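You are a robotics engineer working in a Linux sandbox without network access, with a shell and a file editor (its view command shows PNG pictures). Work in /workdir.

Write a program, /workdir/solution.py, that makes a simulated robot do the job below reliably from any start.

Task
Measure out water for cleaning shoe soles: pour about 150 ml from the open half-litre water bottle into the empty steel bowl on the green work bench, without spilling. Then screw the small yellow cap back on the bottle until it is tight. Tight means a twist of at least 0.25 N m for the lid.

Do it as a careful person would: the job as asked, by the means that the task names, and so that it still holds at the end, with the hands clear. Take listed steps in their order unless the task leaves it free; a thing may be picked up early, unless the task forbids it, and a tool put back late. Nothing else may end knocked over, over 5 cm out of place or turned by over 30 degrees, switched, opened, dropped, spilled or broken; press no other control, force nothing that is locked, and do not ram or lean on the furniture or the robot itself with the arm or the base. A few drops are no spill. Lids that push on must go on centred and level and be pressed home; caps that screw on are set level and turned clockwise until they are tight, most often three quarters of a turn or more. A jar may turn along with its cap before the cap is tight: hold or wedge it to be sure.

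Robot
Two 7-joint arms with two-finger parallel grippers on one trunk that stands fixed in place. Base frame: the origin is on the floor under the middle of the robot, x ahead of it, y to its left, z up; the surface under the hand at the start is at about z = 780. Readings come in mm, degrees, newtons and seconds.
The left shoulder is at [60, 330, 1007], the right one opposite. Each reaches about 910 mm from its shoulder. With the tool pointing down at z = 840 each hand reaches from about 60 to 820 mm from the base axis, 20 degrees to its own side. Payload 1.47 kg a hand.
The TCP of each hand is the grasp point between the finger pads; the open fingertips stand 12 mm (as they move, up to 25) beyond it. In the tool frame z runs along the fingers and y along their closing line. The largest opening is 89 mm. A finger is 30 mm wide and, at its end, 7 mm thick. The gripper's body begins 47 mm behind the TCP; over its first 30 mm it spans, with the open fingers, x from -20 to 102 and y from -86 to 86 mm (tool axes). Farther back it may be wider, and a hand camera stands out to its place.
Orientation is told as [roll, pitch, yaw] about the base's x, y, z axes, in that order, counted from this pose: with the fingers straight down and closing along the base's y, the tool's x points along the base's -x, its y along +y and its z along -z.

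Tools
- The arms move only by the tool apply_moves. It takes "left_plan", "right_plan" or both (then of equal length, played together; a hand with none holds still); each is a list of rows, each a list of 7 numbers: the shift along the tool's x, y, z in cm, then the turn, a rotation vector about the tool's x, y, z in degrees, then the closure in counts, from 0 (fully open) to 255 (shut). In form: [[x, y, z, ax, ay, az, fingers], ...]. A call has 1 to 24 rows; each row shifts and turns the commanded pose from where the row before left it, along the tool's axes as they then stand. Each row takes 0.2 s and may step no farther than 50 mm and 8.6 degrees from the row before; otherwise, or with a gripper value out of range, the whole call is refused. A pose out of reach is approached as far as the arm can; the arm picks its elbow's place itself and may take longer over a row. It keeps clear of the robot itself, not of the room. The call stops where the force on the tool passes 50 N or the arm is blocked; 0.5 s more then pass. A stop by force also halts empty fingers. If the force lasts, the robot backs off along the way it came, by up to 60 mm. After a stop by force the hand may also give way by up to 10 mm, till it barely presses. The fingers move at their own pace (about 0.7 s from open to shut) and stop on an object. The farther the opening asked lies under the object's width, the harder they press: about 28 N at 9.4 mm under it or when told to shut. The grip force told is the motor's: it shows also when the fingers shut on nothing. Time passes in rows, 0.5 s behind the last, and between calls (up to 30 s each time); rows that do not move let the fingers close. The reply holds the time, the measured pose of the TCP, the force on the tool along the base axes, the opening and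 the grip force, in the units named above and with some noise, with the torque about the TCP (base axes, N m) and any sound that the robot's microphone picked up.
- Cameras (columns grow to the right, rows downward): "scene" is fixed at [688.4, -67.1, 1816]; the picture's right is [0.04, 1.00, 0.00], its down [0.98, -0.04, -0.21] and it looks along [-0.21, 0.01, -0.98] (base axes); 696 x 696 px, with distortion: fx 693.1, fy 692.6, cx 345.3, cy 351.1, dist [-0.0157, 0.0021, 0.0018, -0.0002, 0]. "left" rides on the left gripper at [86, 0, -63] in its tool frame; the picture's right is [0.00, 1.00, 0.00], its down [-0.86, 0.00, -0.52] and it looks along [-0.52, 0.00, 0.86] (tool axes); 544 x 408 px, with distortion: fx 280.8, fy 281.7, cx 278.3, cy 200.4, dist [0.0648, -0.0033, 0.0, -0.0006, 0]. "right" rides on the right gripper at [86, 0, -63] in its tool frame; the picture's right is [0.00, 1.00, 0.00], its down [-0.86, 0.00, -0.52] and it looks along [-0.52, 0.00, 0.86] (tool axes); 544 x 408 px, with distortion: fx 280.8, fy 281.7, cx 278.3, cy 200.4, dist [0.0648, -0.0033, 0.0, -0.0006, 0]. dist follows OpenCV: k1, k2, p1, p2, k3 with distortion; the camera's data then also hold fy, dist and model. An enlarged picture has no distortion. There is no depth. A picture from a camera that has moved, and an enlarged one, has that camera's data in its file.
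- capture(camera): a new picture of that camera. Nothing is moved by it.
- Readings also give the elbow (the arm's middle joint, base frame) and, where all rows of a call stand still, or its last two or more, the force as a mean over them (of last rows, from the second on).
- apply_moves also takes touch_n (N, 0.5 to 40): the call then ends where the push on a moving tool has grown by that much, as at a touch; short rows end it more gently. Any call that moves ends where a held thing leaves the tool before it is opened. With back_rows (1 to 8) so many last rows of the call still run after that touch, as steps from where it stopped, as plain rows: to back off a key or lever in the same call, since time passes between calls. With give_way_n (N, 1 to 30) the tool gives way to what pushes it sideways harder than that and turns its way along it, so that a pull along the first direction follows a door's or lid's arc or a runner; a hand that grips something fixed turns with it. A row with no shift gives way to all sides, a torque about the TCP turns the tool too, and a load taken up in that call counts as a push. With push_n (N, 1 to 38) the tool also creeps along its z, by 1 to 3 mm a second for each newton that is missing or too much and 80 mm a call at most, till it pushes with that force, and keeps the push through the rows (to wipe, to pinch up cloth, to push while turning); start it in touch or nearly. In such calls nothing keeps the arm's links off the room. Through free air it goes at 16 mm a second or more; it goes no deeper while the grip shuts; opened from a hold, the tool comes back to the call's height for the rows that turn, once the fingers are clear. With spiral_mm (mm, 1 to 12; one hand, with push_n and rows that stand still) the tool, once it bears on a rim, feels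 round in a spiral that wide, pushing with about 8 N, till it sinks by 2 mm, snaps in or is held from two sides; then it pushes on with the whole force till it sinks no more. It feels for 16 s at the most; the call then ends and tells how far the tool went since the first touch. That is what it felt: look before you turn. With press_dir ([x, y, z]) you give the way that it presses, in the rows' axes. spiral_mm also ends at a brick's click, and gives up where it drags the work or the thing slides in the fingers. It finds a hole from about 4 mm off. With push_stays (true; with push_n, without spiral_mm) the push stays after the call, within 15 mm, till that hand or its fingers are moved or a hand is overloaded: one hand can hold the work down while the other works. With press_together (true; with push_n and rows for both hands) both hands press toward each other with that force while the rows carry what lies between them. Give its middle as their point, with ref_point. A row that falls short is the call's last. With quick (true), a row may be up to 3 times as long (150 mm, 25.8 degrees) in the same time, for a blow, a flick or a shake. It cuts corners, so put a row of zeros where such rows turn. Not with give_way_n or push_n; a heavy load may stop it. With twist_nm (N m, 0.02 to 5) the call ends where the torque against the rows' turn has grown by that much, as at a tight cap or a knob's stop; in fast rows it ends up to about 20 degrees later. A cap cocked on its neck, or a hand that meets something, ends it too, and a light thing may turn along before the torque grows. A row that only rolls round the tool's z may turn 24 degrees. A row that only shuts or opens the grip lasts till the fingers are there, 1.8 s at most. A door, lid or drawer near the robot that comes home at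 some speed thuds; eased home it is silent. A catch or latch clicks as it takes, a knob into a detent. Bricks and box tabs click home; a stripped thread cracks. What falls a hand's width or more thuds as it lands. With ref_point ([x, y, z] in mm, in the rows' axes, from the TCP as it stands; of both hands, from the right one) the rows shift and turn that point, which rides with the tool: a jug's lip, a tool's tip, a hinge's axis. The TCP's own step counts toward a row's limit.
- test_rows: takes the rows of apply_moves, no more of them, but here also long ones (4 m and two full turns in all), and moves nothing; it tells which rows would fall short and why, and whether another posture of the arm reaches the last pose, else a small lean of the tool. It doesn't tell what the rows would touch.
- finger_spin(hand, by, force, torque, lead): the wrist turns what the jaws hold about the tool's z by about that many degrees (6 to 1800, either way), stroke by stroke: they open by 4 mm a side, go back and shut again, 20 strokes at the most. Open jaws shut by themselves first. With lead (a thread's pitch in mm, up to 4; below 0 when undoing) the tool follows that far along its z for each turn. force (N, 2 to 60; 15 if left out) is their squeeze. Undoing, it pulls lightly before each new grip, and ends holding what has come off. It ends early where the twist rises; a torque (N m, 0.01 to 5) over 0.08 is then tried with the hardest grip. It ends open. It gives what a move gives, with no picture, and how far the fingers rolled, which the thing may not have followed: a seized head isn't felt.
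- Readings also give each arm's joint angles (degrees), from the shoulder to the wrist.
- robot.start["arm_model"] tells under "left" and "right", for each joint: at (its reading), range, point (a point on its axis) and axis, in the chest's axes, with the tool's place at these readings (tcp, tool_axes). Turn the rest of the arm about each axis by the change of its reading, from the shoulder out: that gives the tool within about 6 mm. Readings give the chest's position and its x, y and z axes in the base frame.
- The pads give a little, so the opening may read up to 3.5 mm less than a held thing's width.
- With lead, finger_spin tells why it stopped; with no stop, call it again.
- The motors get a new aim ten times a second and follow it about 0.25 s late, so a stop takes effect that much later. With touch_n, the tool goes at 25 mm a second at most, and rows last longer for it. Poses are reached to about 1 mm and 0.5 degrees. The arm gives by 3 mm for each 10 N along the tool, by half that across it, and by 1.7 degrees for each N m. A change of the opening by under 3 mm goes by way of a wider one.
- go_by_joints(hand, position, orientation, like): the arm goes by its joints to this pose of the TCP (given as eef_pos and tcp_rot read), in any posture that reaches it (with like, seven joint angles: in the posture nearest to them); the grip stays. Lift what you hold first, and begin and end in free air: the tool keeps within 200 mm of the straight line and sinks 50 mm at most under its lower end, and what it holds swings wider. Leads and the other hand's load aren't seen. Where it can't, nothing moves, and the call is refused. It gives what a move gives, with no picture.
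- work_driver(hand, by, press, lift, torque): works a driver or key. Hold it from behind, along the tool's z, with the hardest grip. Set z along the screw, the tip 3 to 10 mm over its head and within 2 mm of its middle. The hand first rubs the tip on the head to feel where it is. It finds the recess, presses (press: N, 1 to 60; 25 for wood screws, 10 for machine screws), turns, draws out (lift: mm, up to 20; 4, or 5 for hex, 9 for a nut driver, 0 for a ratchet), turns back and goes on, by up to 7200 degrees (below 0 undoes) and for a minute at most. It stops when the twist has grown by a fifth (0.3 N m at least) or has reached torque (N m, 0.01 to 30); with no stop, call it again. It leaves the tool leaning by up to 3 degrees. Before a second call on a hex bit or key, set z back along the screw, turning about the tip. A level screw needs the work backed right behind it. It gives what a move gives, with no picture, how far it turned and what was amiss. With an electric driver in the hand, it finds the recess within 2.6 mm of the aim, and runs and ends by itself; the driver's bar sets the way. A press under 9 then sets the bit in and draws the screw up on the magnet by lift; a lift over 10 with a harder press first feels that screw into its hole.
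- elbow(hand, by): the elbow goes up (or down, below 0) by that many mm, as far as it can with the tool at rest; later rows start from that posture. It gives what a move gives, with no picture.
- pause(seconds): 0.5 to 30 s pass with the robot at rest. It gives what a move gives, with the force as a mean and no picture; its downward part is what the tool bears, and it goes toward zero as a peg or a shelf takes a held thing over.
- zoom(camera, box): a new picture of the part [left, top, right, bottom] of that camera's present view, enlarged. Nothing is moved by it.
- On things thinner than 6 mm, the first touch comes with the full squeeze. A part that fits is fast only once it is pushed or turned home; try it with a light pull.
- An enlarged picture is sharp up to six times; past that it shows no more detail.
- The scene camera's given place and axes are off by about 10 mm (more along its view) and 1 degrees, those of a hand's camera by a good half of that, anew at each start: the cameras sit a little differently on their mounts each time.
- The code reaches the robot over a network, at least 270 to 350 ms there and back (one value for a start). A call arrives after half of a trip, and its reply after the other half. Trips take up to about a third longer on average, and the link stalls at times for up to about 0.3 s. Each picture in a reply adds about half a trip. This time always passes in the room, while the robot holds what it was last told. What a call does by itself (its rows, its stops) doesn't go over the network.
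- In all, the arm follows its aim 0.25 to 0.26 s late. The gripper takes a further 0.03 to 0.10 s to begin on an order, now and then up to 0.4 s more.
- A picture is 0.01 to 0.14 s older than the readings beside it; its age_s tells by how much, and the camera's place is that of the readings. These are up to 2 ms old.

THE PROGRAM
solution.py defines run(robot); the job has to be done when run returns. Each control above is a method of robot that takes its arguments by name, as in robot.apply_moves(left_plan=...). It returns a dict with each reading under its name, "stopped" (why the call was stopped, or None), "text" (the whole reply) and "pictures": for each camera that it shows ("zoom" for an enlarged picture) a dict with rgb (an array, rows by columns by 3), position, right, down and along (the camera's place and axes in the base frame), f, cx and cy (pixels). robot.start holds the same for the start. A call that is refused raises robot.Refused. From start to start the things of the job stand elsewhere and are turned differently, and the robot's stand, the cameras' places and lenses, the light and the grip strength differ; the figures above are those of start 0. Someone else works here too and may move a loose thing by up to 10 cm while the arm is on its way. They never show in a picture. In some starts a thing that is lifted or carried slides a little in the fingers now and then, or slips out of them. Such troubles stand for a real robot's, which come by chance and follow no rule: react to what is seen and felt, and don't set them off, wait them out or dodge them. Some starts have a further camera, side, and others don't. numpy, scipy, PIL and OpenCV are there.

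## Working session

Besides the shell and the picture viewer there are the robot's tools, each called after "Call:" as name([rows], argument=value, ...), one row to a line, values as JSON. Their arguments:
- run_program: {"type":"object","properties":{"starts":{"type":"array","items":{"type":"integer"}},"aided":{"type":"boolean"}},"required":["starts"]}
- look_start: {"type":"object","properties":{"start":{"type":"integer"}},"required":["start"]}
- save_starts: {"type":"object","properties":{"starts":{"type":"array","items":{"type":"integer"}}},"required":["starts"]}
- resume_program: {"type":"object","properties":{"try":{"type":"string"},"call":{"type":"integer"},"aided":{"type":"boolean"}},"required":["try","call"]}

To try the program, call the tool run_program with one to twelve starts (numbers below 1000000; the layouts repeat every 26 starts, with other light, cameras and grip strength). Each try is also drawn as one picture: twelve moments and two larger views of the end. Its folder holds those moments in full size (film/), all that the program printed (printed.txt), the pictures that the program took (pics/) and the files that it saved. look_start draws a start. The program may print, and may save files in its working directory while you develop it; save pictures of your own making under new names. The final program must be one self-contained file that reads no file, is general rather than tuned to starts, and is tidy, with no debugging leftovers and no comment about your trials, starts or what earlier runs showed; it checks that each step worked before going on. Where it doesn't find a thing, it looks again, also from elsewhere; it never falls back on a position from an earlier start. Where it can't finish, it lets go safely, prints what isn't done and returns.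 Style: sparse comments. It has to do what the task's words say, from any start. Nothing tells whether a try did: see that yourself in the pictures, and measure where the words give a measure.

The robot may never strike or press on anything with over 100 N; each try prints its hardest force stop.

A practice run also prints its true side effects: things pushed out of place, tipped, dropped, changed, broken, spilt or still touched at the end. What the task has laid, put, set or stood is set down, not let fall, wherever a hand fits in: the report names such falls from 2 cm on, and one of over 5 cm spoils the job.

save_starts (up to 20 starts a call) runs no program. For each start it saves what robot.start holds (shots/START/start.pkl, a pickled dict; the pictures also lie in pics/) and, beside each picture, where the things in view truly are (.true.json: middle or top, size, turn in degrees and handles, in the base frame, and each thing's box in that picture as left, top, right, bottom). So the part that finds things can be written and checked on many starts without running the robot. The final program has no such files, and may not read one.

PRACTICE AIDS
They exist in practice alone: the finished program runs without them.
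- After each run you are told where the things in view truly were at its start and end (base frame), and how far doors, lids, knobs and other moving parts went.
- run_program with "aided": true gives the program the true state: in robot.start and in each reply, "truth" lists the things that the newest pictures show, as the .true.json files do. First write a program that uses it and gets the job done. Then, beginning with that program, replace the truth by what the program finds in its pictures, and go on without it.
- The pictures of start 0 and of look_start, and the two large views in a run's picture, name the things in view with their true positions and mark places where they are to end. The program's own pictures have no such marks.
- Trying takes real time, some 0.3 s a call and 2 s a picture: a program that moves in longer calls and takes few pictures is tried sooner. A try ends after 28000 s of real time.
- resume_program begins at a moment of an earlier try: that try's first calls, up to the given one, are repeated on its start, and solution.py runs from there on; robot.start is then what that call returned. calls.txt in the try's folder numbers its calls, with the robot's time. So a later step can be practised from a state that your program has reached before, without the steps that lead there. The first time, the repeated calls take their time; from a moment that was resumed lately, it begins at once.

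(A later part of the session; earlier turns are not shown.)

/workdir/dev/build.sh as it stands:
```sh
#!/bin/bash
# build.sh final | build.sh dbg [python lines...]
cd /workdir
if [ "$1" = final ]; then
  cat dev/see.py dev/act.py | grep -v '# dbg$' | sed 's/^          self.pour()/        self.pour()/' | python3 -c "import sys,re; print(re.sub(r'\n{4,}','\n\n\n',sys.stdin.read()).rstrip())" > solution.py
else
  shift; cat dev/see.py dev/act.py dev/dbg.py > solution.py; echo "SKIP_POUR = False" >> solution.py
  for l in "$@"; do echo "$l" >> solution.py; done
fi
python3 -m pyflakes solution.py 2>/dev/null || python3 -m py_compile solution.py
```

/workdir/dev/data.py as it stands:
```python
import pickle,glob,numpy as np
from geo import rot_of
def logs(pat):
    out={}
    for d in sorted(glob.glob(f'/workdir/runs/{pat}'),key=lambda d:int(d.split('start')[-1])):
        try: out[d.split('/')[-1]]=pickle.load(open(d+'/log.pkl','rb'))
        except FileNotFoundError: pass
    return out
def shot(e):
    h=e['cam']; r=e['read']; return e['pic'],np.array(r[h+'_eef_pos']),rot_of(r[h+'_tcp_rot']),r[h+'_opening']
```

```bash
cd /workdir && sed -n 1,420p dev/act.py
```

```text
FINGERS_DOWN = np.diag([-1.0, 1.0, -1.0])
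SHOULDER = {"left": np.array([60.0, 330.0]), "right": np.array([60.0, -330.0])}
OPEN, AJAR, ROUND_CAP, SHUT = 0, 95, 125, 255

GRASP_H, GRASP_PITCH = 97.0, 25.0
POUR_H = 110.0
WANTED_ML, N_PER_ML = 150.0, 0.00981
FLOW_TILT, ML_PER_DEGREE = 78.3, 20.5
CAPPING_REACH = 645.0
FINGER_REACH = 24.5
TIGHT_NM = 0.36


class Trouble(Exception):
    """A step can't be finished."""


class Slipped(Trouble):
    """A held thing has left the fingers."""


def yawed(angle):
    return turn([0, 0, angle])


def aim(heading, pitch, roll=0.0):
    """Tool axes with the fingers pitched below this heading; the camera is underneath, or on top at roll 180."""
    return yawed(heading) @ turn([0, pitch - 90, 0]) @ FINGERS_DOWN @ yawed(roll)


def angle_of(axes):
    return np.degrees(Rotation.from_matrix(axes).magnitude())


def between(a, b, t):
    return a[0] + t * (b[0] - a[0]), a[1] @ Rotation.from_rotvec(t * Rotation.from_matrix(a[1].T @ b[1]).as_rotvec()).as_matrix()


class Hand:
    """One arm. A pose is (place, axes), of the TCP or, while a thing is held, of that thing."""

    def __init__(self, robot, name):
        self.robot, self.name, self.shoulder = robot, name, SHOULDER[name]
        self.mount, self.closure = Mount(), OPEN
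        self.hold(None)
        self.read(robot.start)
        self.ordered = self.measured

    def read(self, reply):
        axes = Rotation.from_euler("xyz", reply[self.name + "_tcp_rot"], degrees=True).as_matrix() @ FINGERS_DOWN
        self.measured = np.array(reply[self.name + "_eef_pos"], float), axes
        self.opening, self.elbow = reply[self.name + "_opening"], np.array(reply[self.name + "_elbow"], float)
        self.reply = reply  # dbg

    def hold(self, width, pose=None):
        """Notes that a thing of this width is held at this pose, or with None that nothing is."""
        self.width, self.load = width, (np.zeros(3), np.eye(3))
        if width:
            place, axes = self.measured
            self.load = (pose[0] - place) @ axes, axes.T @ pose[1]

    def pose(self):
        place, axes = self.measured
        return place + axes @ self.load[0], axes @ self.load[1]

    def tool_for(self, pose):
        axes = pose[1] @ self.load[1].T
        return pose[0] - axes @ self.load[0], axes

    def plan(self, tools):
        rows, (place, axes) = [], self.ordered
        for to_place, to_axes in tools:
            row = [*(to_place - place) @ axes / 10, *Rotation.from_matrix(axes.T @ to_axes).as_rotvec(degrees=True)]
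            rows.append([*map(float, row), self.closure])
            place, axes = to_place, to_axes
        return {self.name + "_plan": rows}

    def reaches(self, *poses):
        reply = self.robot.test_rows(**self.plan([self.tool_for(pose) for pose in poses]))
        return not any("fall short" in key for key in reply)

    def settle(self, reply, tool):
        """Takes in the reply to a move toward this tool pose; tells whether the hand got there."""
        self.read(reply)
        there = norm(tool[0] - self.measured[0]) < 6 and angle_of(tool[1].T @ self.measured[1]) < 3
        exact = there and not reply["stopped"] and not any("out of reach" in key for key in reply)
        self.ordered = between(tool, self.measured, 0.3 if exact else 1)
        if not exact and 'force on the tool changed' not in str(reply['stopped']): note("off", self.name, self.measured[0] - tool[0], extra(reply))  # dbg
        if self.width and abs(self.opening - self.width) > 6:
            self.hold(None)
            raise Slipped(f"the {self.name} hand lost its hold")
        return there and not reply["stopped"]

    def try_go(self, place, axes=None, mm=40.0, degrees=7.5, **options):
        """Moves in a straight line, easing in and out, at no more than these steps a row."""
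        start = self.ordered[0] + self.ordered[1] @ self.load[0], self.ordered[1] @ self.load[1]
        end = np.array(place, float), start[1] if axes is None else axes
        rows = max(1.5 * norm(end[0] - start[0]) / mm, 1.5 * angle_of(start[1].T @ end[1]) / degrees, 1)
        calls = int(np.ceil(rows / 24))
        t = np.linspace(0, 1, int(np.ceil(rows / calls)) + 1)[1:]
        for call in range(calls):
            tools = [self.tool_for(between(start, end, (call + s) / calls)) for s in t * t * (3 - 2 * t)]
            if not self.settle(self.robot.apply_moves(**self.plan(tools), **options), tools[-1]):
                return False
        return True

    def go(self, place, axes=None, **pace):
        if not self.try_go(place, axes, **pace) and not self.try_go(place, axes, **pace):
            raise Trouble(f"the {self.name} arm can't get where it should")

    def lower(self, mm, force):
        """Goes down slowly by up to that much; tells whether it ended at a touch."""
        place, axes = self.ordered
        tools = [(place - depth * UP, axes) for depth in np.linspace(0, mm, min(int(mm / 0.7), 24) + 1)[1:]]
        reply = self.robot.apply_moves(**self.plan(tools), touch_n=force)
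        self.settle(reply, tools[-1])
        return bool(reply["stopped"])

    def by_joints(self, place, axes, like):
        angles = Rotation.from_matrix(axes @ FINGERS_DOWN).as_euler("xyz", degrees=True)
        reply = self.robot.go_by_joints(hand=self.name, position=list(place), orientation=angles.tolist(), like=like)
        if not self.settle(reply, (np.array(place, float), axes)):
            raise Trouble(f"the {self.name} arm can't get where it should")

    def grip(self, closure):
        self.hold(None)
        self.closure = closure
        self.settle(self.robot.apply_moves(**self.plan([self.ordered])), self.ordered)

    def weigh(self, seconds):
        reply = self.robot.pause(seconds=seconds)
        self.settle(reply, self.ordered)
        return -reply[self.name + "_mean force"][2]

    def look(self, box=None):
        if box is None:
            picture = self.robot.capture(camera=self.name)["pictures"][self.name]
        else:
            picture = self.robot.zoom(camera=self.name, box=box)["pictures"]["zoom"]
        return keep(self, picture)  # dbg
        return View(picture, self.mount, self.opening)

    def see_load(self, view, model, edges, foot_below, reach, size):
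        """Measures anew how the held thing sits in the fingers; tells whether the view showed it."""
        view.clear[:] = 1
        self.measured = view.tcp, view.tool
        place, axes = self.pose()
        shifts = patch(view.tool[:, 0], view.tool[:, 2], reach, reach / 14)
        shifts = np.concatenate([shifts + side * view.tool[:, 1] for side in (-0.7, 0, 0.7)])
        foot, axis, share = fit_model(view, model, edges, place - foot_below * axes[:, 2], axes[:, 2], shifts,
                                      np.arange(-24, 25, 3), (3, 3, 3, 3), size)
        if share > 0.5:
            self.hold(self.width, (foot + foot_below * axis, turn(np.degrees(np.cross(axes[:, 2], axis))) @ axes))
        return share > 0.5


class Job:
    def __init__(self, robot):
        self.robot = robot
        self.left, self.right = Hand(robot, "left"), Hand(robot, "right")
        self.bench = Bench()
        self.bottle = self.bowl = self.cap = None
        self.watching = False
        self.full_weight, self.poured = None, 0.0
        self.to_do = ["pouring 150 ml into the bowl", "screwing the cap on"]

    # Looking

    def survey(self):
        views = []
        for hand in (self.left, self.right):
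            pictures, places = [self.robot.start["pictures"][hand.name]], [hand.measured[0]]
            if hand.opening < 85:
                hand.grip(OPEN)
                pictures, places = [], []
            for pitch in (66, 80, 52):
                hand.go([400, 0.6 * hand.shoulder[1], 1150], aim(0, pitch))
                pictures.append(hand.look().picture)
                places.append(hand.measured[0])
                hand.mount, share = calibrate(pictures, places, hand.opening)
                if share > 0.6:
                    break
            note("mount", hand.mount.shift, hand.mount.offset, share)  # dbg
            views += [View(picture, hand.mount, hand.opening) for picture in pictures]
        self.bottle, self.bowl, self.cap = find_bottle(views), find_bowl(views), find_cap(views)
        note("survey", err(self.bottle, "water bottle"), err(self.bowl, "steel water bowl"), err(self.cap, "lid"))  # dbg
        if self.bottle is None:
            self.bottle = self.search(find_bottle, "bottle")
        if self.bowl is None:
            self.bowl = self.search(find_bowl, "bowl")
        if self.cap is None:
            self.cap = self.search(find_cap, "cap")
        self.map_bench(views + [self.watch(self.bowl)])

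    def map_bench(self, views):
        self.bench.update(views, [(self.bottle, BOTTLE_R + 14), (self.bowl, BOWL_R + 14), (self.cap, CAP_R + 12)])

    def watch(self, target, station=(570, -240, 1300)):
        """The right camera's view of a place from high up, without what the left arm and its load cover."""
        hand = self.right
        if not self.watching:
            hand.by_joints([540, -280, 1300], aim(45, 25, 180), [-13, -23, 0, 112, 60, 63, -74])
            self.watching = True
        way = target - np.array(station[:2])
        heading = np.clip(azimuth(way), -20, 95)
        pitch = np.clip(np.degrees(np.arctan2(600, way @ circle(1, heading)[:2])) - 26, 15, 75)
        pose = np.array(station, float), aim(heading, pitch, 180)
        if norm(pose[0] - hand.measured[0]) > 5 or angle_of(pose[1].T @ hand.measured[1]) > 5:
            hand.try_go(*pose)
        view = hand.look()
        place, axes = self.left.measured
        wrist = place - 250 * axes[:, 2]
        for a, b, radius in ((place, place - 40 * axes[:, 2], 60), (place - 60 * axes[:, 2], wrist, 90),
                             (wrist, self.left.elbow, 110)):
            view.hide(a, b, radius)
        if self.left.width:
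            place, axes = self.left.pose()
            view.hide(place - GRASP_H * axes[:, 2], place + (BOTTLE_H - GRASP_H - 25) * axes[:, 2], BOTTLE_R + 10)
        return view

    def search(self, find, name, near=None):
        """Looks for a thing where it was last seen, then from elsewhere and all over the bench."""
        looks = [] if near is None else [(near, (570, -240, 1300)), (near, (470, -380, 1260))]
        looks += [(np.array(target), (520, -260, 1300)) for target in ((700, 150), (750, -250), (400, 100), (450, -250))]
        for target, station in looks:
            place = find([self.watch(target, station)])
            if place is not None:
                return place
        raise Trouble(f"the {name} is nowhere to be seen")

    # Room on the bench

    def heights(self, radius):
        """Plan of the tallest thing within a radius of each cell, the bottle left out."""
        return np.maximum.reduce([CLUTTER_H * grown(self.bench.clutter, radius),
                                  BOWL_H * (norm(GRID - self.bowl) < BOWL_R + radius),
                                  CAP_H * (norm(GRID - self.cap) < CAP_R + radius) * (self.right.width is None)])

    def lift_needed(self, places, headings):
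        """How far the held bottle must be off the bench at these places for it and the camera to pass."""
        camera = np.asarray(places)[..., :2] - circle(93, headings)[..., :2]
        return np.maximum(look_up(self.heights(BOTTLE_R + 12), places), look_up(self.heights(38), camera) - 24)

    @staticmethod
    def heading_at(hand, place):
        return azimuth(place - hand.shoulder) + 10 * np.sign(hand.shoulder[1])

    def free_spot(self, hand, cost):
        """The cheapest place to stand the bottle that is free and well on the bench."""
        free = (self.lift_needed(GRID, self.heading_at(hand, GRID)) <= 0) & (self.bench.margin > 45)
        for shoulder in (hand.shoulder, self.left.shoulder):
            free &= abs(norm(GRID - shoulder) - 660) < 190
        cost = cost + 0.2 * norm(GRID - self.bottle) + 100 * ramp(self.bench.margin, 90, 45)
        cost += 60 * (self.heights(BOTTLE_R + 45) > 0) + 1e4 * ~free
        cell = np.unravel_index(cost.argmin(), cost.shape)
        if cost[cell] >= 1e4:
            raise Trouble("there is no free place for the bottle")
        return GRID[cell].copy()

    # The bottle

    def grasp_heading(self, hand):
        """A heading from which the hand can take the bottle by its side, or None."""
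        middle, blocked = at_height(self.bottle, GRASP_H), self.heights(38)
        back = np.arange(0, 121, 15.0)

        def cost(heading):
            camera = self.bottle - (93 + 0.9 * back[:, None]) * circle(1, heading)[:2]
            return 10 * max(0, (look_up(blocked, camera) - 24 - 0.42 * back).max()) + abs(heading - headings[0])

        headings = self.heading_at(hand, self.bottle) + np.array([0, -10, 10, -20, 20, -35, 35, -50, 50])
        for heading in sorted(headings, key=cost):
            axes = aim(heading, GRASP_PITCH)
            if hand.reaches((middle - 200 * axes[:, 2], axes), (middle + 4 * axes[:, 2], axes)):
                return heading

    def close_in(self, hand, heading, distances):
        """Goes in on the standing bottle, looking at each distance, and grips it; False if it isn't there."""
        axes = aim(heading, GRASP_PITCH)
        for back in distances:
            hand.go(at_height(self.bottle, GRASP_H) - back * axes[:, 2], axes, mm=min(40, 10 + back / 4))
            view = hand.look()
            view.clear[:] = 1
            seen = locate([view], bottle_curves, any_edges, self.bottle, 12 + back / 8, 0.55)
            note("close_in", back, err(seen, "water bottle"))  # dbg
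            if seen is None:
                return False
            shift, self.bottle = norm(seen - self.bottle), seen
        if shift > 1.5:
            hand.go(at_height(self.bottle, GRASP_H) - 2 * axes[:, 2], axes, mm=5)
        hand.grip(SHUT)
        if abs(hand.opening - 61) > 5:
            hand.grip(OPEN)
            return False
        hand.hold(hand.opening, (at_height(self.bottle, GRASP_H), yawed(heading)))
        self.see_bottle(hand)
        return True

    def back_out(self, hand, mm=200):
        hand.grip(OPEN)
        place, axes = hand.measured
        if place[2] < BENCH + 175:
            hand.go(place - min(mm, (BENCH + 182 - place[2]) / 0.42) * axes[:, 2], mm=25)

    def take_bottle(self, hand):
        for _ in range(5):
            heading = self.grasp_heading(hand)
            if heading is None and hand is self.left:
                self.fetch_bottle()
                continue
            if heading is None:
                raise Trouble("the bottle is out of reach")
            if self.close_in(hand, heading, (200, 110, 55, 2)):
                return
            self.back_out(hand)
            self.draw_back(hand)
            self.bottle = self.search(find_bottle, "bottle", self.bottle)
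            if hand is self.right:
                self.face_bottle()
        raise Trouble("the bottle can't be gripped")

    def draw_back(self, hand):
        place = hand.measured[0]
        hand.go([*place[:2], max(place[2], 1080)])
        if hand is self.left:
            hand.go([400, 250, 1150], aim(0, 66))

    def face_bottle(self):
        self.right.by_joints([600, -330, 1120], aim(-15, 30), [0, -10, 0, 125, -85, 10, -90])
        self.watching = False

    def fetch_bottle(self):
        """The right hand brings the bottle within the left one's reach."""
        self.face_bottle()
        try:
            self.take_bottle(self.right)
            self.stand_bottle(self.right, self.free_spot(self.right, 200 * ramp(norm(GRID - self.left.shoulder), 780, 850)))
        except Slipped as slip:
            print(slip)
        self.back_out(self.right)
        self.draw_back(self.right)
        self.bottle = self.search(find_bottle, "bottle", self.bottle)

    def see_bottle(self, hand):
        """Measures how the bottle sits in the hand; gives how far, in mm, its mouth is from its right place."""
        seen = hand.see_load(hand.look(), gripped_bottle_curves, label_edges, GRASP_H, 21, 0.55)
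        mouth = hand.load[0] + (BOTTLE_H - GRASP_H) * (hand.load[1][:, 2] - aim(0, GRASP_PITCH)[2])
        note("see_bottle", seen, hand.load[0], mouth, err3(hand.pose()[0] + 9.5 * hand.pose()[1][:, 2], "water bottle"), np.degrees(np.arccos(min(1, hand.pose()[1][2, 2]))), (truth("water bottle") or [0])[-1])  # dbg
        return max(norm(mouth), norm(hand.load[0])) if seen else np.inf

    def carry(self, hand, place, heading):
        """Lifts the bottle just clear of what is on the way and takes it, upright, to a place."""
        start, axes = hand.pose()
        headings = np.linspace(azimuth(axes[:, 0]), heading, 40)
        height = GRASP_H + 13 + self.lift_needed(np.linspace(start[:2], place, 40), headings).max()
        note("carry", start, place, height - GRASP_H)  # dbg
        for regrips in range(3):
            hand.go(at_height(hand.pose()[0], height), yawed(headings[0]), mm=8)
            if self.see_bottle(hand) < 10 or start[2] > BENCH + GRASP_H + 5 or regrips == 2:
                break
            self.set_down(hand)
            self.grip_anew(hand)
        legs = int(norm(place - start[:2]) / 220) + 1
        for t in np.linspace(0, 1, legs + 1)[1:]:
            self.bottle = start[:2] + t * (place - start[:2])
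            hand.go(at_height(self.bottle, height), yawed(headings[0] + t * (heading - headings[0])), mm=22, degrees=4)
            off = self.see_bottle(hand)
        return off

    def set_down(self, hand):
        place, axes = hand.pose()
        hand.go(at_height(place, GRASP_H + 4), yawed(azimuth(axes[:, 0])), mm=8, degrees=3)
        hand.lower(10, 2.5) or hand.lower(16, 2.5)
        self.bottle = hand.pose()[0][:2]
        note("set_down", hand.pose()[0][2] - BENCH - GRASP_H, err(self.bottle, "water bottle"))  # dbg

    def stand_bottle(self, hand, place):
        self.carry(hand, place, self.heading_at(hand, place))
        self.set_down(hand)

    def grip_anew(self, hand):
        """Lets the set-down bottle stand by itself and takes it again, square in the fingers."""
        heading = azimuth(hand.pose()[1][:, 0])
        hand.grip(OPEN)
        if not self.close_in(hand, heading, (4,)):
            raise Slipped("the bottle isn't between the fingers")

    def retake_bottle(self):
        self.back_out(self.left)
        self.draw_back(self.left)
        self.bottle = self.search(find_bottle, "bottle", self.bottle)
        self.take_bottle(self.left)

    # Pouring

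    def pouring_stance(self):
        """Where to hold the bottle beside the bowl: place, height, the way to tip it and the hand's heading."""
        way = azimuth(self.bowl - self.left.shoulder)
        stances = []
        for tip in way + np.array([120, 110, 100, 90, 80, 65, 50]):
            for across in (78, 65, 50):
                for short in (25, 5, 45):
                    along = np.sqrt(140 ** 2 - short ** 2)
                    place = self.bowl - along * circle(1, tip)[:2] - short * circle(1, tip - 90)[:2]
                    stances.append((place, tip, tip - across, abs(tip - min(way + 100, 95)) + 78 - across + abs(short - 25)))
        places, tips, headings, costs = (np.array(column) for column in zip(*stances))
        lifts = np.maximum(self.lift_needed(places, headings), self.lift_needed(places - circle(50, tips)[:, :2], headings))
        costs += 3 * lifts + 100 * ramp(look_up(self.bench.margin, places), 50, 20)
        for i in np.argsort(costs):
            middle = at_height(places[i], POUR_H + lifts[i])
            if self.left.reaches(*[(middle, self.tipped(tips[i], headings[i], tilt)) for tilt in (0, 30, 60, 90)]):
                note("stance", middle, tips[i], headings[i], costs[i], costs.min())  # dbg
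                return middle, tips[i], headings[i]
        raise Trouble("the bowl is out of reach")

    @staticmethod
    def tipped(tip, heading, tilt):
        return turn(tilt * circle(1, tip + 90)) @ yawed(heading)
```

```bash
cd /workdir && sed -n 421,1000p dev/act.py
```

```text
    def bowl_stays(self):
        view = self.watch(self.bowl)
        seen = locate([view], bowl_curves, pale_edges, self.bowl, 24, 0.6)
        note("bowl", err(seen, "steel water bowl"))  # dbg
        if seen is not None and norm(seen - self.bowl) < 24:
            return True
        seen = find_bowl([view], self.bowl)
        if seen is not None:
            self.bowl = seen
        return False

    def pour_from(self, middle, tip, heading):
        """Tips the bottle step by step, weighing what has left it; False if the bowl or the bottle has shifted."""
        hand = self.left
        tilt = max(FLOW_TILT + self.poured / ML_PER_DEGREE - 8, 0)
        hand.go(middle, self.tipped(tip, heading, tilt), degrees=5)
        done, surplus = False, 0.0
        for _ in range(8):
            if self.see_bottle(hand) > 20 or not self.bowl_stays():
                break
            missing = WANTED_ML - self.poured
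            share = 1.0 if missing < 25 else 0.65
            tilt = FLOW_TILT + (self.poured + share * missing - surplus) / ML_PER_DEGREE
            hand.go(middle, self.tipped(tip, heading, min(tilt, 95)), degrees=0.9)
            hand.weigh(4)
            weighed = (self.full_weight - hand.weigh(10)) / N_PER_ML
            by_tilt = ML_PER_DEGREE * (np.degrees(np.arccos(hand.pose()[1][2, 2])) - FLOW_TILT)
            surplus += 0.7 * (weighed - by_tilt - surplus)
            self.poured = max(self.poured, by_tilt + surplus)
            note("pour", tilt, by_tilt, weighed, self.poured)  # dbg
            done = self.poured > WANTED_ML - 7
            if done:
                break
        hand.go(middle, self.tipped(tip, heading, 68), degrees=2.5)
        hand.go(middle, yawed(heading), degrees=6)
        return done

    def pour(self):
        hand = self.left
        for _ in range(6):
            try:
                middle, tip, heading = self.pouring_stance()
                off = self.carry(hand, middle[:2], heading)
                hand.go(middle, mm=8)
                if not self.bowl_stays():
                    self.carry(hand, self.free_spot(hand, 300 * ramp(norm(GRID - self.bowl), 280, 150)), heading)
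                    self.bowl = self.search(find_bowl, "bowl", self.bowl)
                    continue
                if off > 10:
                    self.stand_bottle(hand, self.free_spot(hand, 0))
                    self.grip_anew(self.left)
                    continue
                if self.full_weight is None:
                    self.full_weight = hand.weigh(20)
                    note("full", self.full_weight)  # dbg
                    if self.full_weight < 2.5:
                        raise Trouble("the bottle holds too little water")
                if self.poured > WANTED_ML - 7 or self.pour_from(middle, tip, heading):
                    self.poured = (self.full_weight - hand.weigh(15)) / N_PER_ML
                    if self.poured > WANTED_ML - 18:
                        print(f"Poured {self.poured:.0f} ml by weight.")
                        return
            except Slipped as slip:
                print(slip)
                self.retake_bottle()
        raise Trouble("the water can't be measured out")

    # The cap

    def point_down(self):
        self.right.by_joints([520, -330, 1130], aim(0, 90, 180), [0, -2, 0, 92, 0, 90, 0])
        self.watching = False

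    def cap_grasp(self, foot, heading, lean):
        """The tool pose that takes a level cap with the fingertips just above its lower edge."""
        axes = aim(heading, 90 - lean, 180)
        pad = np.array([-min(lean / 3, 7), 0, FINGER_REACH])
        place = foot - axes @ pad
        place[2] = foot[2] + 2.5 + FINGER_REACH * np.cos(np.radians(lean)) + 15 * np.sin(np.radians(lean))
        return place, axes

    def take_cap(self):
        hand, blocked = self.right, self.heights(22)
        self.point_down()
        for _ in range(3):
            way = azimuth(self.cap - hand.shoulder)
            ways = [(way + yaw, lean, abs(yaw) / 5 + lean) for yaw in (0, -40, 40, -80, 80) for lean in range(0, 37, 6)]
            for heading, lean, _ in sorted(ways, key=lambda w: w[2] + 100 * (
                    look_up(blocked, self.cap + circle(34, w[0] + np.array([-90, 90]))[:, :2]).max() > CAP_H)):
                place, axes = self.cap_grasp(at_height(self.cap, 0), heading, lean)
                if hand.reaches((place - 110 * axes[:, 2], axes), (place + circle(8, way), axes)):
                    break
            else:
                raise Trouble("the cap is out of reach")
            hand.closure, first = AJAR, self.cap
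            for back in (110, 35, 0):
                place, axes = self.cap_grasp(at_height(self.cap, 0), heading, lean)
                hand.go(place - back * axes[:, 2], axes, mm=min(40, 8 + back / 3))
                seen = find_cap([hand.look()], self.cap)
                note("cap", back, lean, err(seen, "lid"))  # dbg
                if seen is None:
                    break
                shift, self.cap = norm(seen - self.cap), seen
                if norm(seen - first) > 25:
                    break
            else:
                if shift > 1.2:
                    hand.go(*self.cap_grasp(at_height(self.cap, 0), heading, lean), mm=5)
                hand.grip(SHUT)
                if abs(hand.opening - 31) < 3:
                    hand.hold(hand.opening, (at_height(self.cap, 0), yawed(heading)))
                    hand.go(at_height(self.cap, 15), mm=8)
                    return True
                hand.grip(AJAR)
            hand.go(hand.measured[0] - (110 - back) * axes[:, 2])
            if seen is None or norm(self.cap - self.bottle) < 170:
                break
        self.raise_right()
        return False

    def raise_right(self):
        """Takes the right hand up, and back toward its shoulder as far as it must, till it is above the bottle."""
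        hand = self.right
        place = hand.pose()[0]
        way = place[:2] - hand.shoulder
        back = hand.shoulder + way * min(1, (CAPPING_REACH - 40) / norm(way))
        hand.go(at_height(back, max(place[2] - BENCH, BOTTLE_H + (30 if hand.width else 60))), mm=30)

    def see_cap(self):
        """Measures how the cap sits in the fingers, and gives the enlarged view."""
        view = self.right.look([170, 165, 386, 327])
        seen = self.right.see_load(view, cap_curves, yellow_edges, 0, 9, 0.15)
        note("see_cap", seen, self.right.load[0], 57.3 * self.right.load[1][:2, 2], err3(self.right.pose()[0] + 6.5 * UP, "lid"))  # dbg
        return view

    def seat_cap(self):
        """Sets the held cap level on the neck; tells whether it went down over the lip."""
        hand, neck = self.right, self.bottle
        heading = azimuth(neck - hand.shoulder)
        for _ in range(3):
            for height, aside in ((24, 10), (6, 0)):
                hand.go(at_height(neck - circle(aside, heading)[:2], BOTTLE_H + height), yawed(heading), mm=25)
                seen = locate([self.see_cap()], collar_curves, yellow_edges, neck, 6, 0.5)
                note("neck", err(seen, "water bottle"), self.bottle - neck)  # dbg
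                neck = neck if seen is None else seen
            hand.go(at_height(neck, BOTTLE_H + 3), yawed(heading), mm=4, degrees=2)
            touched = hand.lower(15, 3.0)
            depth = BENCH + BOTTLE_H - hand.pose()[0][2]
            note("seat", touched, depth, truth("lid"))  # dbg
            self.see_cap()  # dbg
            if touched and depth > 3.5:
                return True
            hand.go(hand.pose()[0] + 20 * UP, mm=8)
        return False

    def tighten(self):
        hand = self.right
        foot, axes = hand.pose()
        hand.grip(ROUND_CAP)
        hand.go(*self.cap_grasp(foot, azimuth(axes[:, 0]), 0), mm=5, degrees=4)
        hand.look([170, 165, 386, 327])  # dbg
        reply = self.robot.finger_spin(hand="right", by=720, force=15, torque=TIGHT_NM, lead=3)
        hand.settle(reply, hand.ordered)
        note("spin", extra(reply), truth("lid"), truth("water bottle"))  # dbg
        hand.look([170, 165, 386, 327])  # dbg
        return True

    def cap_bottle(self):
        far_off = 400 * ramp(norm(GRID - self.right.shoulder), CAPPING_REACH, CAPPING_REACH + 1)
        far_off += 40 * ramp(norm(GRID - self.right.shoulder), CAPPING_REACH - 60, CAPPING_REACH)
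        far_off += 400 * ramp(norm(GRID - self.right.shoulder), 420, 380)
        for attempt in range(5):
            try:
                self.cap = self.search(find_cap, "cap", self.cap)
                if attempt == 0 or norm(self.cap - self.bottle) < 190:
                    self.stand_bottle(self.left, self.free_spot(self.left, far_off + 2000 * ramp(norm(GRID - self.cap), 215, 195)))
                    if look_up(far_off, self.bottle) < 400:
                        self.grip_anew(self.left)
                if not self.take_cap():
                    continue
                self.see_cap()  # dbg
                self.raise_right()
                if look_up(far_off, self.bottle) >= 400:
                    self.stand_bottle(self.left, self.free_spot(self.left, 25 * far_off))
                    self.grip_anew(self.left)
                if self.seat_cap() and self.tighten():
                    return
                raise Trouble("the cap won't go on")
            except Slipped as slip:
                print(slip)
                self.raise_right()
                if not self.left.width:
                    self.retake_bottle()
        raise Trouble("the cap won't go on")

    def let_go(self):
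        self.raise_right()
        self.back_out(self.left)

    def run(self):
        self.survey()
        self.take_bottle(self.left)
        if not SKIP_POUR:  # dbg
          self.pour()
        self.to_do.pop(0)
        self.cap_bottle()
        self.to_do.pop(0)


def run(robot):
    job = Job(robot)
    try:
        job.run()
    except (Trouble, robot.Refused) as trouble:
        print(f"Not done: {' and '.join(job.to_do)}, because {trouble}.")
    job.let_go()
```

```bash
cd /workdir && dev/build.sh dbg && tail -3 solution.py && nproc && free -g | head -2
```

```text
    except Exception:
        note(traceback.format_exc()); print(traceback.format_exc()[-400:])
SKIP_POUR = False
2
               total        used        free      shared  buff/cache   available
Mem:               3           0           3           0           0           3
```

Call:
run_program(starts=[47,48,49], aided=true)

```text
start 47: the program ran to its end; ended at 190 s after 120 calls; force stops 0; side effects: none; picture: runs/012_start47/film.png
truly, at the start (base frame, mm): water bottle middle [626.0, -232.0, 886.0], turned 41.0 degrees; steel water bowl middle [860.0, 47.0, 813.0], turned -87.0 degrees
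truly, at the end (base frame, mm): water bottle middle [814.0, -85.0, 886.0], turned 78.0 degrees; steel water bowl middle [860.0, 47.0, 813.0], turned -87.0 degrees; lid middle [720.0, -230.0, 786.0], turned -90.0 degrees; sole brush middle [769.0, -330.0, 797.0], turned -70.0 degrees; right bench drawer middle [756.0, -137.0, 662.0], slid to 0.0 (shut 0.0, open 330.0)
truly, parts that move: right bench drawer slides from 0 (shut) to 330 (open) mm: 0 at the start, 0 to 0 on the way, 0 at the end; right small cupboard door turns from 0 (shut) to 112 (open) degrees: 0 at the start, 0 to 0 on the way, 0 at the end; left small cupboard door turns from 0 (shut) to 112 (open) degrees: 0 at the start, 0 to 0 on the way, 0 at the end
Not done: pouring 150 ml into the bowl and screwing the cap on, because the water can't be measured out.

start 48: the program ran to its end; ended at 290 s after 124 calls; force stops 0; side effects: none; picture: runs/012_start48/film.png
truly, at the start (base frame, mm): water bottle middle [724.0, -216.0, 886.0], turned 80.0 degrees; steel water bowl middle [683.0, 186.0, 813.0], turned 83.0 degrees
truly, at the end (base frame, mm): water bottle middle [570.0, 65.0, 886.0], turned 88.0 degrees; steel water bowl middle [683.0, 186.0, 813.0], turned 83.0 degrees; lid middle [570.0, 65.0, 990.0], turned 24.0 degrees
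truly, parts that move: right bench drawer slides from 0 (shut) to 330 (open) mm: 0 at the start, 0 to 0 on the way, 0 at the end; right small cupboard door turns from 0 (shut) to 112 (open) degrees: 0 at the start, 0 to 0 on the way, 0 at the end
Poured 156 ml by weight.

start 49: the program ran to its end; ended at 120 s after 93 calls; force stops 0; side effects: none; picture: runs/012_start49/film.png
truly, at the start (base frame, mm): water bottle middle [561.0, 10.0, 886.0], turned 27.0 degrees; steel water bowl middle [787.0, 196.0, 813.0], turned -57.0 degrees
truly, at the end (base frame, mm): water bottle middle [747.0, -76.0, 886.0], turned 57.0 degrees; steel water bowl middle [787.0, 196.0, 813.0], turned -57.0 degrees; lid middle [670.0, -230.0, 786.0], turned -90.0 degrees; sole brush middle [850.0, -201.0, 797.0], turned -70.0 degrees; right bench drawer middle [706.0, -137.0, 662.0], slid to 0.0 (shut 0.0, open 330.0)
truly, parts that move: right bench drawer slides from 0 (shut) to 330 (open) mm: 0 at the start, 0 to 0 on the way, 0 at the end; middle bench drawer slides from 0 (shut) to 330 (open) mm: 0 at the start, 0 to 0 on the way, 0 at the end; right small cupboard door turns from 0 (shut) to 112 (open) degrees: 0 at the start, 0 to 0 on the way, 0 at the end; left small cupboard door turns from 0 (shut) to 112 (open) degrees: 0 at the start, 0 to 0 on the way, 0 at the end
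Not done: pouring 150 ml into the bowl and screwing the cap on, because the water can't be measured out.
```

```bash
cd /workdir && for s in 47 48 49; do echo == $s; cut -c1-260 runs/012_start$s/dbg.txt; done; ls runs/012_start48 runs/012_start48/film; cat dev/load.py dev/sheet.py
```

```text
== 47
2 mount [ 2.4 -2.8  3. ] [-0.7  0.2 -0.3] 0.94 
4 mount [-3.2  2.4  5.8] [ 1.1 -0.1  0.4] 0.91 
4 survey [-2.   0.4] [-3.7  0.1] [ 723.5 -231.6] [0.84, 0.87, 0.81, 0.83, 1.0, 1.0, 1.0, 0.83, 1.0, 0.0, 0.0]
14 close_in 200 [ 2.5 -2. ] [0.91]
16 close_in 110 [0.7 0.1] [0.87]
18 close_in 55 [-0.4  0.2] [0.89]
21 close_in 2 [-0.1  0.2] [0.84]
23 see_bottle True [0.6 0.1 3.9] [-1.5 -0.   8.7] [ 0.7 -0.1 -1.9] 2.46 0 [0.71]
23 stance [808.8 -84.6 890. ] 80.44 2.44 0.0 0.0 
23 carry [ 626.4 -231.9  875.7] [808.8 -84.6] 53.0 
27 see_bottle True [0.6 0.1 3.9] [-1.4 -0.   8.4] [ 0.5  0.  -1.7] 0.0 3 [0.66]
31 see_bottle True [4.7 0.  0.1] [ 7.3 -0.1 -5.1] [-3.7  1.7 -0.7] 5.49 5 [0.76]
34 see_bottle True [ 4.7 -0.  -0. ] [ 7.5 -0.1 -5.6] [-4.5 -0.3 -1. ] 0.0 0 [0.84]
37 bowl [7.1 2.9] [1.0]
59 full 4.14 
64 see_bottle True [4.7 0.4 1.3] [ 6.2  0.3 -1.7] [-2.8 -0.6 -0. ] 70.57 71 [0.76]
64 bowl None [0.5]
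71 stance [808.8 -84.6 890. ] 80.44 2.44 0.0 0.0 [0.46, 0.33, 0.33]
71 carry [809.2 -85.1 890.1] [808.8 -84.6] 13.0 
72 see_bottle True [7.2 0.2 0.2] [12.3  0.1 -9.6] [-3.7 -0.2 -0.6] 3.75 3 [0.78]
74 see_bottle True [ 7.2  0.2 -0.1] [ 12.6   0.1 -10.3] [-4.4  0.5  0.2] 0.0 0 [0.79]
76 bowl [6.9 3. ] [1.0]
76 carry [809.  -84.8 890.6] [ 790. -104.] 13.0 
78 see_bottle True [7.2 0.2 0.1] [12.4  0.1 -9.8] [-4.7  0.5  0.2] 0.0 0 [0.78]
81 see_bottle True [7.  0.2 0.3] [12.2  0.2 -9.5] [-3.6  1.4  0. ] 0.0 1 [0.81]
86 set_down 0.17 [-3.7  1.6] 
88 close_in 4 [-0.1  0.6] [0.82]
92 see_bottle True [1.9 0.4 2.9] [0.4 0.9 6.2] [-0.1  1.  -1. ] 1.64 0 [0.78]
92 stance [808.8 -84.6 890. ] 80.44 2.44 0.0 0.0 
92 carry [ 792.6 -104.   875.5] [808.8 -84.6] 13.0 
95 see_bottle True [16.8  0.1  9. ] [17.7  0.6  7.2] [-2.9  1.3 -0.7] 3.07 4 [0.86]
100 set_down -0.25 [-2.7  1.7] 
102 close_in 4 [-0.1  0.6] [0.84]
106 see_bottle True [1.1 0.3 2.7] [-0.2  0.2  5.7] [-0.5  1.  -1. ] 1.59 0 [0.74]
108 see_bottle True [0.9 0.4 2.3] [-0.1  0.3  4.4] [-1.2  1.  -1. ] 0.0 1 [0.74]
112 see_bottle True [16.7 -0.   9.9] [15.7 -0.1 12. ] [-2.7 -0.5 -0.4] 0.09 1 [0.83]
114 bowl [6.9 2.9] [1.0]
114 carry [808.9 -84.4 888.1] [ 790. -104.] 13.0 
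116 see_bottle True [16.9  0.   9.8] [15.7 -0.1 12.5] [-3.3 -0.2 -0.2] 0.0 0 [0.83]
119 see_bottle True [16.9  0.1  9.9] [15.6  0.  12.6] [-2.6  0.8 -0.3] 0.0 0 [0.84]
124 set_down -0.52 [-2.8  0.8] 
126 close_in 4 [-0.5 -0.2] [0.83]
130 see_bottle True [1.9 0.3 0.6] [1.3 0.3 1.6] [-2.1  0.7 -1.5] 0.41 0 [0.67]
130 stance [808.8 -84.6 890. ] 80.44 2.44 0.0 0.0 
130 carry [ 789.8 -103.3  876. ] [808.8 -84.6] 13.0 
133 see_bottle True [ 2.2  0.2 -0.9] [ 2.7  0.2 -1.9] [-3.8  1.6 -0.4] 0.97 1 [0.76]
136 see_bottle True [ 2.2  0.2 -0.7] [ 2.5  0.2 -1.4] [-4.1 -0.1 -1.1] 0.0 0 [0.76]
138 bowl [6.9 3. ] [1.0]
143 see_bottle True [ 2.3  0.7 -0.1] [1.9 0.7 0.8] [-2.6 -0.5 -0.3] 70.66 71 [0.76]
143 bowl None [0.5]
150 stance [808.8 -84.6 890. ] 80.44 2.44 0.0 0.0 [0.54, 0.54, 0.5]
150 carry [808.3 -84.8 890.3] [808.8 -84.6] 13.0 
152 see_bottle True [1.8 0.3 1.2] [0.8 0.3 3.3] [-1.4  0.2 -1.3] 0.0 1 [0.72]
153 see_bottle True [ 2.2  0.2 -0.9] [ 2.6  0.2 -1.7] [-3.7 -0.2 -1.2] 1.49 1 [0.78]
155 bowl [6.6 3. ] [1.0]
161 see_bottle True [ 2.4  0.7 -0.3] [2.1 0.7 0.3] [-3.9 -0.  -0.6] 70.44 70 [0.76]
161 bowl None [0.58]
168 stance [808.8 -84.6 890. ] 80.44 2.44 0.0 0.0 [0.58, 0.58, 0.58]
168 carry [808.5 -84.8 891. ] [808.8 -84.6] 13.0 
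169 see_bottle True [1.7 0.3 1.2] [0.8 0.3 3.1] [-1.9 -0.  -1.2] 0.0 1 [0.72]
171 see_bottle True [ 2.2  0.2 -1. ] [ 2.7  0.2 -2.1] [-4.2  0.7 -0.4] 1.24 1 [0.79]
172 bowl [6.7 3. ] [1.0]
178 see_bottle True [ 2.2  0.6 -0.1] [1.8 0.6 0.8] [-2.8 -0.5 -0.5] 70.56 70 [0.71]
178 bowl None [0.5]
== 48
2 mount [ 1.7 -0.6  7.6] [ 0.2 -0.8 -0.4] 1.0 
4 mount [-3.5  2.8 -4.6] [-0.   0.5 -0. ] 1.0 
4 survey [-0.5 -3.5] [ 0.  -2.5] [ 669.8 -131.7] [0.88, 0.87, 0.86, 1.0, 1.0, 0.83, 1.0, 1.0, 1.0, 0.95, 0.91]
16 close_in 200 [ 2.4 -1.8] [0.91]
18 close_in 110 [ 0.2 -0.2] [0.96]
20 close_in 55 [-0.1  0. ] [0.89]
23 close_in 2 [-0.   0.4] [0.93]
25 see_bottle True [0.6 0.2 0.1] [0.5 0.4 0.2] [-1.9  1.6 -1.1] 0.0 0 [0.81]
25 stance [650.3  47.3 890. ] 86.76 8.76 0.0 0.0 
25 carry [ 722.1 -214.4  876.4] [650.3  47.3] 26.0 
28 see_bottle True [ 0.6  0.2 -0.1] [ 0.7  0.3 -0.3] [-2.2  1.2 -0.9] 0.0 0 [0.81]
32 see_bottle True [0.4 0.3 0.8] [-0.1  0.4  1.9] [-1.7  0.4 -0.6] 0.0 0 [0.74]
36 see_bottle True [ 0.7  0.1 -0.4] [ 0.9  0.3 -0.9] [-3.5  0.1 -0.6] 0.41 0 [0.79]
38 bowl [-4.4 -0.9] [1.0]
60 full 4.16 
65 see_bottle True [0.4 0.7 1.1] [-0.5  0.8  3.1] [-1.2 -0.5 -0.4] 70.38 70 [0.67]
65 bowl None [0.54]
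72 stance [650.3  47.3 890. ] 86.76 8.76 0.0 0.0 [0.54, 0.54, 0.54]
72 carry [650.4  47.3 891.3] [650.3  47.3] 13.0 
74 see_bottle True [ 0.2  0.1 -0. ] [ 0.5  0.3 -0.7] [-2.5 -0.2 -0.3] 0.81 1 [0.76]
76 see_bottle True [0.2 0.1 0. ] [ 0.5  0.3 -0.5] [-2.9 -0.3 -0.9] 0.0 0 [0.76]
78 bowl [-4.4 -0.7] [1.0]
83 see_bottle True [1.2 0.2 0.6] [-0.   0.3  3.3] [-2.1 -1.1 -0. ] 70.55 70 [0.79]
83 bowl None [0.54]
90 stance [650.3  47.3 890. ] 86.76 8.76 0.0 0.0 [0.54, 0.54, 0.54]
90 carry [650.7  47.2 891. ] [650.3  47.3] 13.0 
92 see_bottle True [ 0.1  0.1 -0. ] [ 0.4  0.3 -0.7] [-2.6 -0.6 -0.7] 1.68 2 [0.78]
94 see_bottle True [0.1 0.1 0.1] [ 0.3  0.3 -0.4] [-2.4 -0.3 -0.8] 0.0 0 [0.76]
96 bowl [-4.2 -0.8] [1.0]
102 see_bottle True [0.2 0.6 1.1] [-0.6  0.8  2.9] [-1.2 -0.6 -0.6] 70.55 70 [0.69]
102 bowl None [0.54]
109 stance [650.3  47.3 890. ] 86.76 8.76 0.0 0.0 [0.54, 0.54, 0.54]
109 carry [650.5  46.9 888.8] [650.3  47.3] 13.0 
110 see_bottle True [-0.   0.1 -0. ] [ 0.3  0.3 -0.9] [-2.5  0.2 -0.3] 0.74 1 [0.78]
112 see_bottle True [-0.   0.1  0.1] [ 0.2  0.3 -0.5] [-2.7 -0.3  0.1] 0.0 0 [0.76]
114 bowl [-4.2 -0.8] [1.0]
120 see_bottle True [0.9 0.2 0.6] [-0.1  0.3  2.9] [-2.3 -0.8 -0. ] 70.49 70 [0.78]
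120 bowl [-4.4  0.1] [0.62]
142 pour 83.06 91.98 92.76 92.53 
142 see_bottle True [0.5 0.4 0.7] [-0.3  0.5  2.3] [-2.2 -0.9 -0.4] 82.79 83 [0.83]
142 bowl [-4.5  0.2] [0.75]
161 pour 84.61 129.8 136.6 134.72 
161 see_bottle True [0.5 0.4 0.7] [-0.4  0.6  2.4] [-1.8 -0.7 -0.1] 84.65 84 [0.83]
161 bowl [-4.5  0.3] [0.79]
179 pour 85.38 145.64 147.81 148.63 
205 carry [649.8  47.6 889.6] [570.  64.] 13.0 [0.77]
207 see_bottle True [-0.1  0.1 -0. ] [ 0.3  0.2 -0.8] [-3.  -0.6 -0.7] 0.0 1 [0.76]
211 see_bottle True [-0.2  0.1  0.4] [-0.1  0.3  0.1] [-2.5  1.  -0.2] 0.0 0 [0.81]
216 set_down -0.31 [-2.1  0.7] 
218 close_in 4 [-0.3 -0.1] [0.88]
222 see_bottle True [1.  0.1 0.9] [0.7 0.2 1.7] [-1.3  1.1 -0.9] 0.0 0 [0.79]
229 cap 110 0 [0.5 0.1] [0.95]
231 cap 35 0 [0.1 0. ] [1.0]
234 cap 0 0 [-0.3  0.3] [1.0]
238 see_cap True [ 1.   0.1 27.9] [-0.7  0.1] [0.6 0.  0.6] [0.98]
245 see_cap True [ 0.7  0.1 28.2] [-0.2  0.1] [-0.1  0.4 -0.4] [0.98]
245 neck [0.9 0.2] [0. 0.] [0.85]
247 see_cap True [ 0.7  0.1 28.2] [0.1 0.1] [ 0.3  0.2 -0.6] [0.95]
247 neck [0.9 0.3] [-1.2  0.7] [0.91]
254 seat True 6.62 ([571.0, 64.0, 993.0], [987.0, 1000.0], -70.0, 0) 
254 see_cap True [ 0.6  0.1 28.3] [-0.4  0.1] [-0.4  0.2 -0.2] [0.93]
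283 off right [-0.1 -0.1 -1.8] {'stopped': 'the twist at the wrist rose to the torque asked for', 'fingers rolled': 265.0, 'strokes': 4} 
283 spin {'stopped': 'the twist at the wrist rose to the torque asked for', 'fingers rolled': 265.0, 'strokes': 4} ([570.0, 65.0, 990.0], [984.0, 997.0], 24.0, 0) ([570.0, 65.0, 887.0], [780.0, 993.0], 88.0, 0) 
== 49
2 mount [  0.2   0.1 -11.4] [ 0.7  0.8 -0.4] 0.61 
5 mount [  2.5   3.3 -15.5] [ 0.1 -0.8 -0.1] 0.96 
5 survey [-4.8  0.7] [-6.9 -1.9] [ 662.3 -227.2] [0.95, 0.88, 0.77, 0.85, 1.0, 1.0, 0.92, 1.0, 1.0, 1.0, 1.0]
14 close_in 200 [0.3 0.9] [0.81]
16 close_in 110 [1.  0.5] [0.94]
19 close_in 55 [1.  0.8] [0.94]
22 close_in 2 [0.4 0.4] [0.75]
24 see_bottle True [0.5 1.1 3. ] [-0.9  0.6  6.1] [ 0.3  0.3 -1.3] 1.56 0 [0.56]
24 stance [753.5  56.7 890. ] 89.31 11.31 0.0 0.0 
24 carry [562.1  11.4 876.2] [753.5  56.7] 13.0 
27 see_bottle True [0.4 1.2 3. ] [-1.   0.6  6.1] [ 0.4  0.5 -0.6] 0.0 2 [0.53]
32 see_bottle True [0.7 1.  1.5] [0.3 0.5 2.5] [-1.2  1.  -0.3] 1.18 2 [0.69]
34 bowl None [0.5]
34 carry [752.8  56.7 890.7] [722. -80.] 13.0 [0.46, 0.54, 0.46]
36 see_bottle True [0.6 1.  2.1] [-0.2  0.5  4. ] [-1.2  1.3 -0.9] 0.0 1 [0.57]
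39 see_bottle True [2.4 0.7 0.3] [1.9 0.2 1.2] [-3.  -0.2 -1.1] 0.0 1 [0.74]
39 stance [766.6  62.3 890. ] 89.93 11.93 0.0 0.0 [0.97]
39 carry [721.1 -81.2 889.4] [766.6  62.3] 13.0 
42 see_bottle True [2.4 0.7 0.2] [2.  0.2 0.9] [-3.7 -0.  -0.8] 0.0 1 [0.74]
47 see_bottle True [4.  1.1 0.5] [ 4.4  0.6 -0.2] [-2.5  0.8 -1.1] 0.0 2 [0.64]
49 bowl None [0.33]
49 carry [766.5  62.3 890.8] [742. -76.] 13.0 [0.38, 0.33, 0.19]
50 see_bottle True [4.  1.  0.4] [ 4.5  0.5 -0.6] [-2.8  0.7 -1.1] 0.0 1 [0.69]
54 see_bottle True [6.7 1.  0.3] [ 9.4  0.5 -5.2] [-3.   0.4 -1.4] 2.27 3 [0.65]
54 stance [766.7  62.5 890. ] 89.94 11.94 0.0 0.0 [0.97]
54 carry [741.4 -76.6 888.1] [766.7  62.5] 13.0 
58 see_bottle True [6.6 1.1 0.7] [ 9.1  0.6 -4.3] [-2.8  0.5 -0.5] 0.0 1 [0.6]
61 see_bottle True [6.7 1.1 0.5] [ 9.2  0.6 -4.5] [-2.7  0.9 -1. ] 0.0 1 [0.62]
63 bowl None 
63 carry [767.   63.1 890.2] [746. -76.] 13.0 [0.29, 0.29, 0.24]
65 see_bottle True [6.7 1.1 0.5] [ 9.2  0.5 -4.6] [-3.2  0.1 -1. ] 0.0 1 [0.61]
69 see_bottle True [6.6 1.1 0.7] [ 9.   0.6 -4.3] [-2.8  0.5 -0.7] 0.0 1 [0.6]
69 stance [766.8  62.4 890. ] 89.93 11.93 0.0 0.0 [0.97]
69 carry [745.1 -75.5 889.8] [766.8  62.4] 13.0 
72 see_bottle True [6.6 1.1 0.7] [ 9.   0.6 -4.2] [-2.8  0.5 -0.5] 0.0 1 [0.61]
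76 see_bottle True [6.6 1.1 0.6] [ 9.2  0.5 -4.6] [-3.3  0.3 -0.7] 0.0 1 [0.61]
78 bowl None 
78 carry [767.   62.5 889.7] [742. -76.] 13.0 [0.29, 0.29, 0.17]
80 see_bottle True [6.6 1.1 0.5] [ 9.2  0.5 -4.7] [-3.3  0.2 -0.7] 0.0 1 [0.61]
84 see_bottle True [6.6 1.1 0.6] [ 9.1  0.6 -4.6] [-3.3  0.3 -0.5] 0.0 1 [0.61]
84 stance [766.7  62.4 890. ] 89.94 11.94 0.0 0.0 [0.97]
84 carry [740.8 -75.7 890. ] [766.7  62.4] 13.0 
86 see_bottle True [6.6 1.1 0.7] [ 9.   0.6 -4.4] [-3.2  0.  -0.9] 0.0 1 [0.6]
90 see_bottle True [6.6 1.1 0.7] [ 9.   0.6 -4.3] [-3.5  0.  -0.9] 0.0 1 [0.62]
92 bowl None 
92 carry [766.7  62.3 890.6] [742. -76.] 13.0 [0.29, 0.29, 0.24]
94 see_bottle True [6.6 1.1 0.7] [ 9.   0.6 -4.3] [-3.1  0.4 -0.6] 0.0 1 [0.62]
98 see_bottle True [6.5 1.1 0.7] [ 9.   0.6 -4.4] [-2.5  0.2 -0.8] 0.0 1 [0.6]
98 stance [766.7  62.4 890. ] 89.93 11.93 0.0 0.0 [0.97]
98 carry [742.4 -76.8 889.7] [766.7  62.4] 13.0 
101 see_bottle True [6.5 1.1 0.7] [ 9.   0.6 -4.4] [-2.6  0.1 -0.7] 0.0 1 [0.6]
105 see_bottle True [6.5 1.1 0.7] [ 9.   0.6 -4.4] [-2.6  0.6 -0.7] 0.0 1 [0.62]
107 bowl None 
107 carry [767.4  63.  890.8] [742. -76.] 13.0 [0.29, 0.29, 0.24]
109 see_bottle True [6.6 1.1 0.6] [ 9.1  0.5 -4.6] [-3.1  0.7 -0.6] 0.0 1 [0.62]
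112 see_bottle True [6.5 1.1 0.7] [ 9.   0.6 -4.4] [-3.   0.7 -0.9] 0.0 1 [0.6]
runs/012_start48:
calls.txt
dbg.txt
film
film.png
pics
printed.txt
shots.pkl
solution.py

runs/012_start48/film:
00_0s.png
01_16s.png
02_36s.png
03_65s.png
04_83s.png
05_96s.png
06_120s.png
07_142s.png
08_179s.png
09_216s.png
10_256s.png
11_290s.png
import sys,os,pickle; sys.path.insert(0,'/workdir/dev')
from data import *; from layouts import LAY
import see; from see import *
np.set_printoptions(precision=2,suppress=True,linewidth=200)
def load8(fresh=False):
    L=logs('008_*'); out={}
    f='/tmp/mounts8.pkl'; M=pickle.load(open(f,'rb')) if os.path.exists(f) and not fresh else {}
    for k,l in L.items():
        n=int(k.split('start')[1]); V={}
        for cam in('left','right'):
            es=[e for e in l if e['cam']==cam]
            if (n,cam) not in M:
                c=[e for e in es if e['tag'] in('start','s1')]
                M[n,cam]=calibrate([e['pic'] for e in c],[shot(e)[1] for e in c],88.7)
            for e in es: V[e['tag'],cam]=View(e['pic'],M[n,cam][0],88.7)
        out[n]=V
    pickle.dump(M,open(f,'wb'))
    return out,M
import glob
def shots(run,tag=None):
    out=[]
    for d in sorted(glob.glob(f'/workdir/runs/{run}')):
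        if not os.path.exists(d+'/shots.pkl'): continue
        with open(d+'/shots.pkl','rb') as f:
            while True:
                try: e=pickle.load(f)
                except EOFError: break
                if tag and e['tag'] not in tag.split(): continue
                m=Mount(); m.__dict__.update(e['mount']); e['v']=View(e['pic'],m,e['opening']); e['run']=d.split('/')[-1]; out.append(e)
    return out
def draw(v,parts=None,S=1,pad=None,col=(255,0,0)):
    im=v.rgb.clip(0,255).astype(np.uint8); lo=np.zeros(2,int)
    uv=curves(v.project,parts)[0] if parts else np.zeros((0,2))
    if pad: lo=np.maximum(uv.min(0)-pad,0).astype(int); hi=(uv.max(0)+pad).astype(int); im=im[lo[1]:hi[1],lo[0]:hi[0]]
    im=cv2.resize(im,None,fx=S,fy=S,interpolation=cv2.INTER_CUBIC)
    for u in uv: cv2.circle(im,tuple(((u-lo+.5)*S).astype(int)),2,col,-1)
    return im
def tc(e,name): return np.array(e['truth'][name]['centre'],float)
import sys,pickle,glob
from PIL import Image, ImageDraw
def sheet(ims,out='/workdir/view/s.jpg',cols=3,w=544,h=408):
    rows=(len(ims)+cols-1)//cols; M=Image.new('RGB',(cols*w,rows*h))
    for j,(tag,im) in enumerate(ims):
        im=Image.fromarray(im) if not isinstance(im,Image.Image) else im
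        s=min(w/im.width,h/im.height); im=im.convert('RGB').resize((int(im.width*s),int(im.height*s)),Image.LANCZOS)
        ImageDraw.Draw(im).text((4,4),str(tag),fill='red',font_size=18); M.paste(im,((j%cols)*w,(j//cols)*h))
    M.save(out,quality=90)
if __name__=='__main__':
    d=glob.glob(f'/workdir/runs/{sys.argv[1]}*')[0]; L=pickle.load(open(d+'/log.pkl','rb'))
    idx=[int(a) for a in sys.argv[2:]] or range(len(L))
    sheet([(f"{i} {L[i]['cam']} {L[i]['tag']}",L[i]['pic']['rgb']) for i in idx])
```

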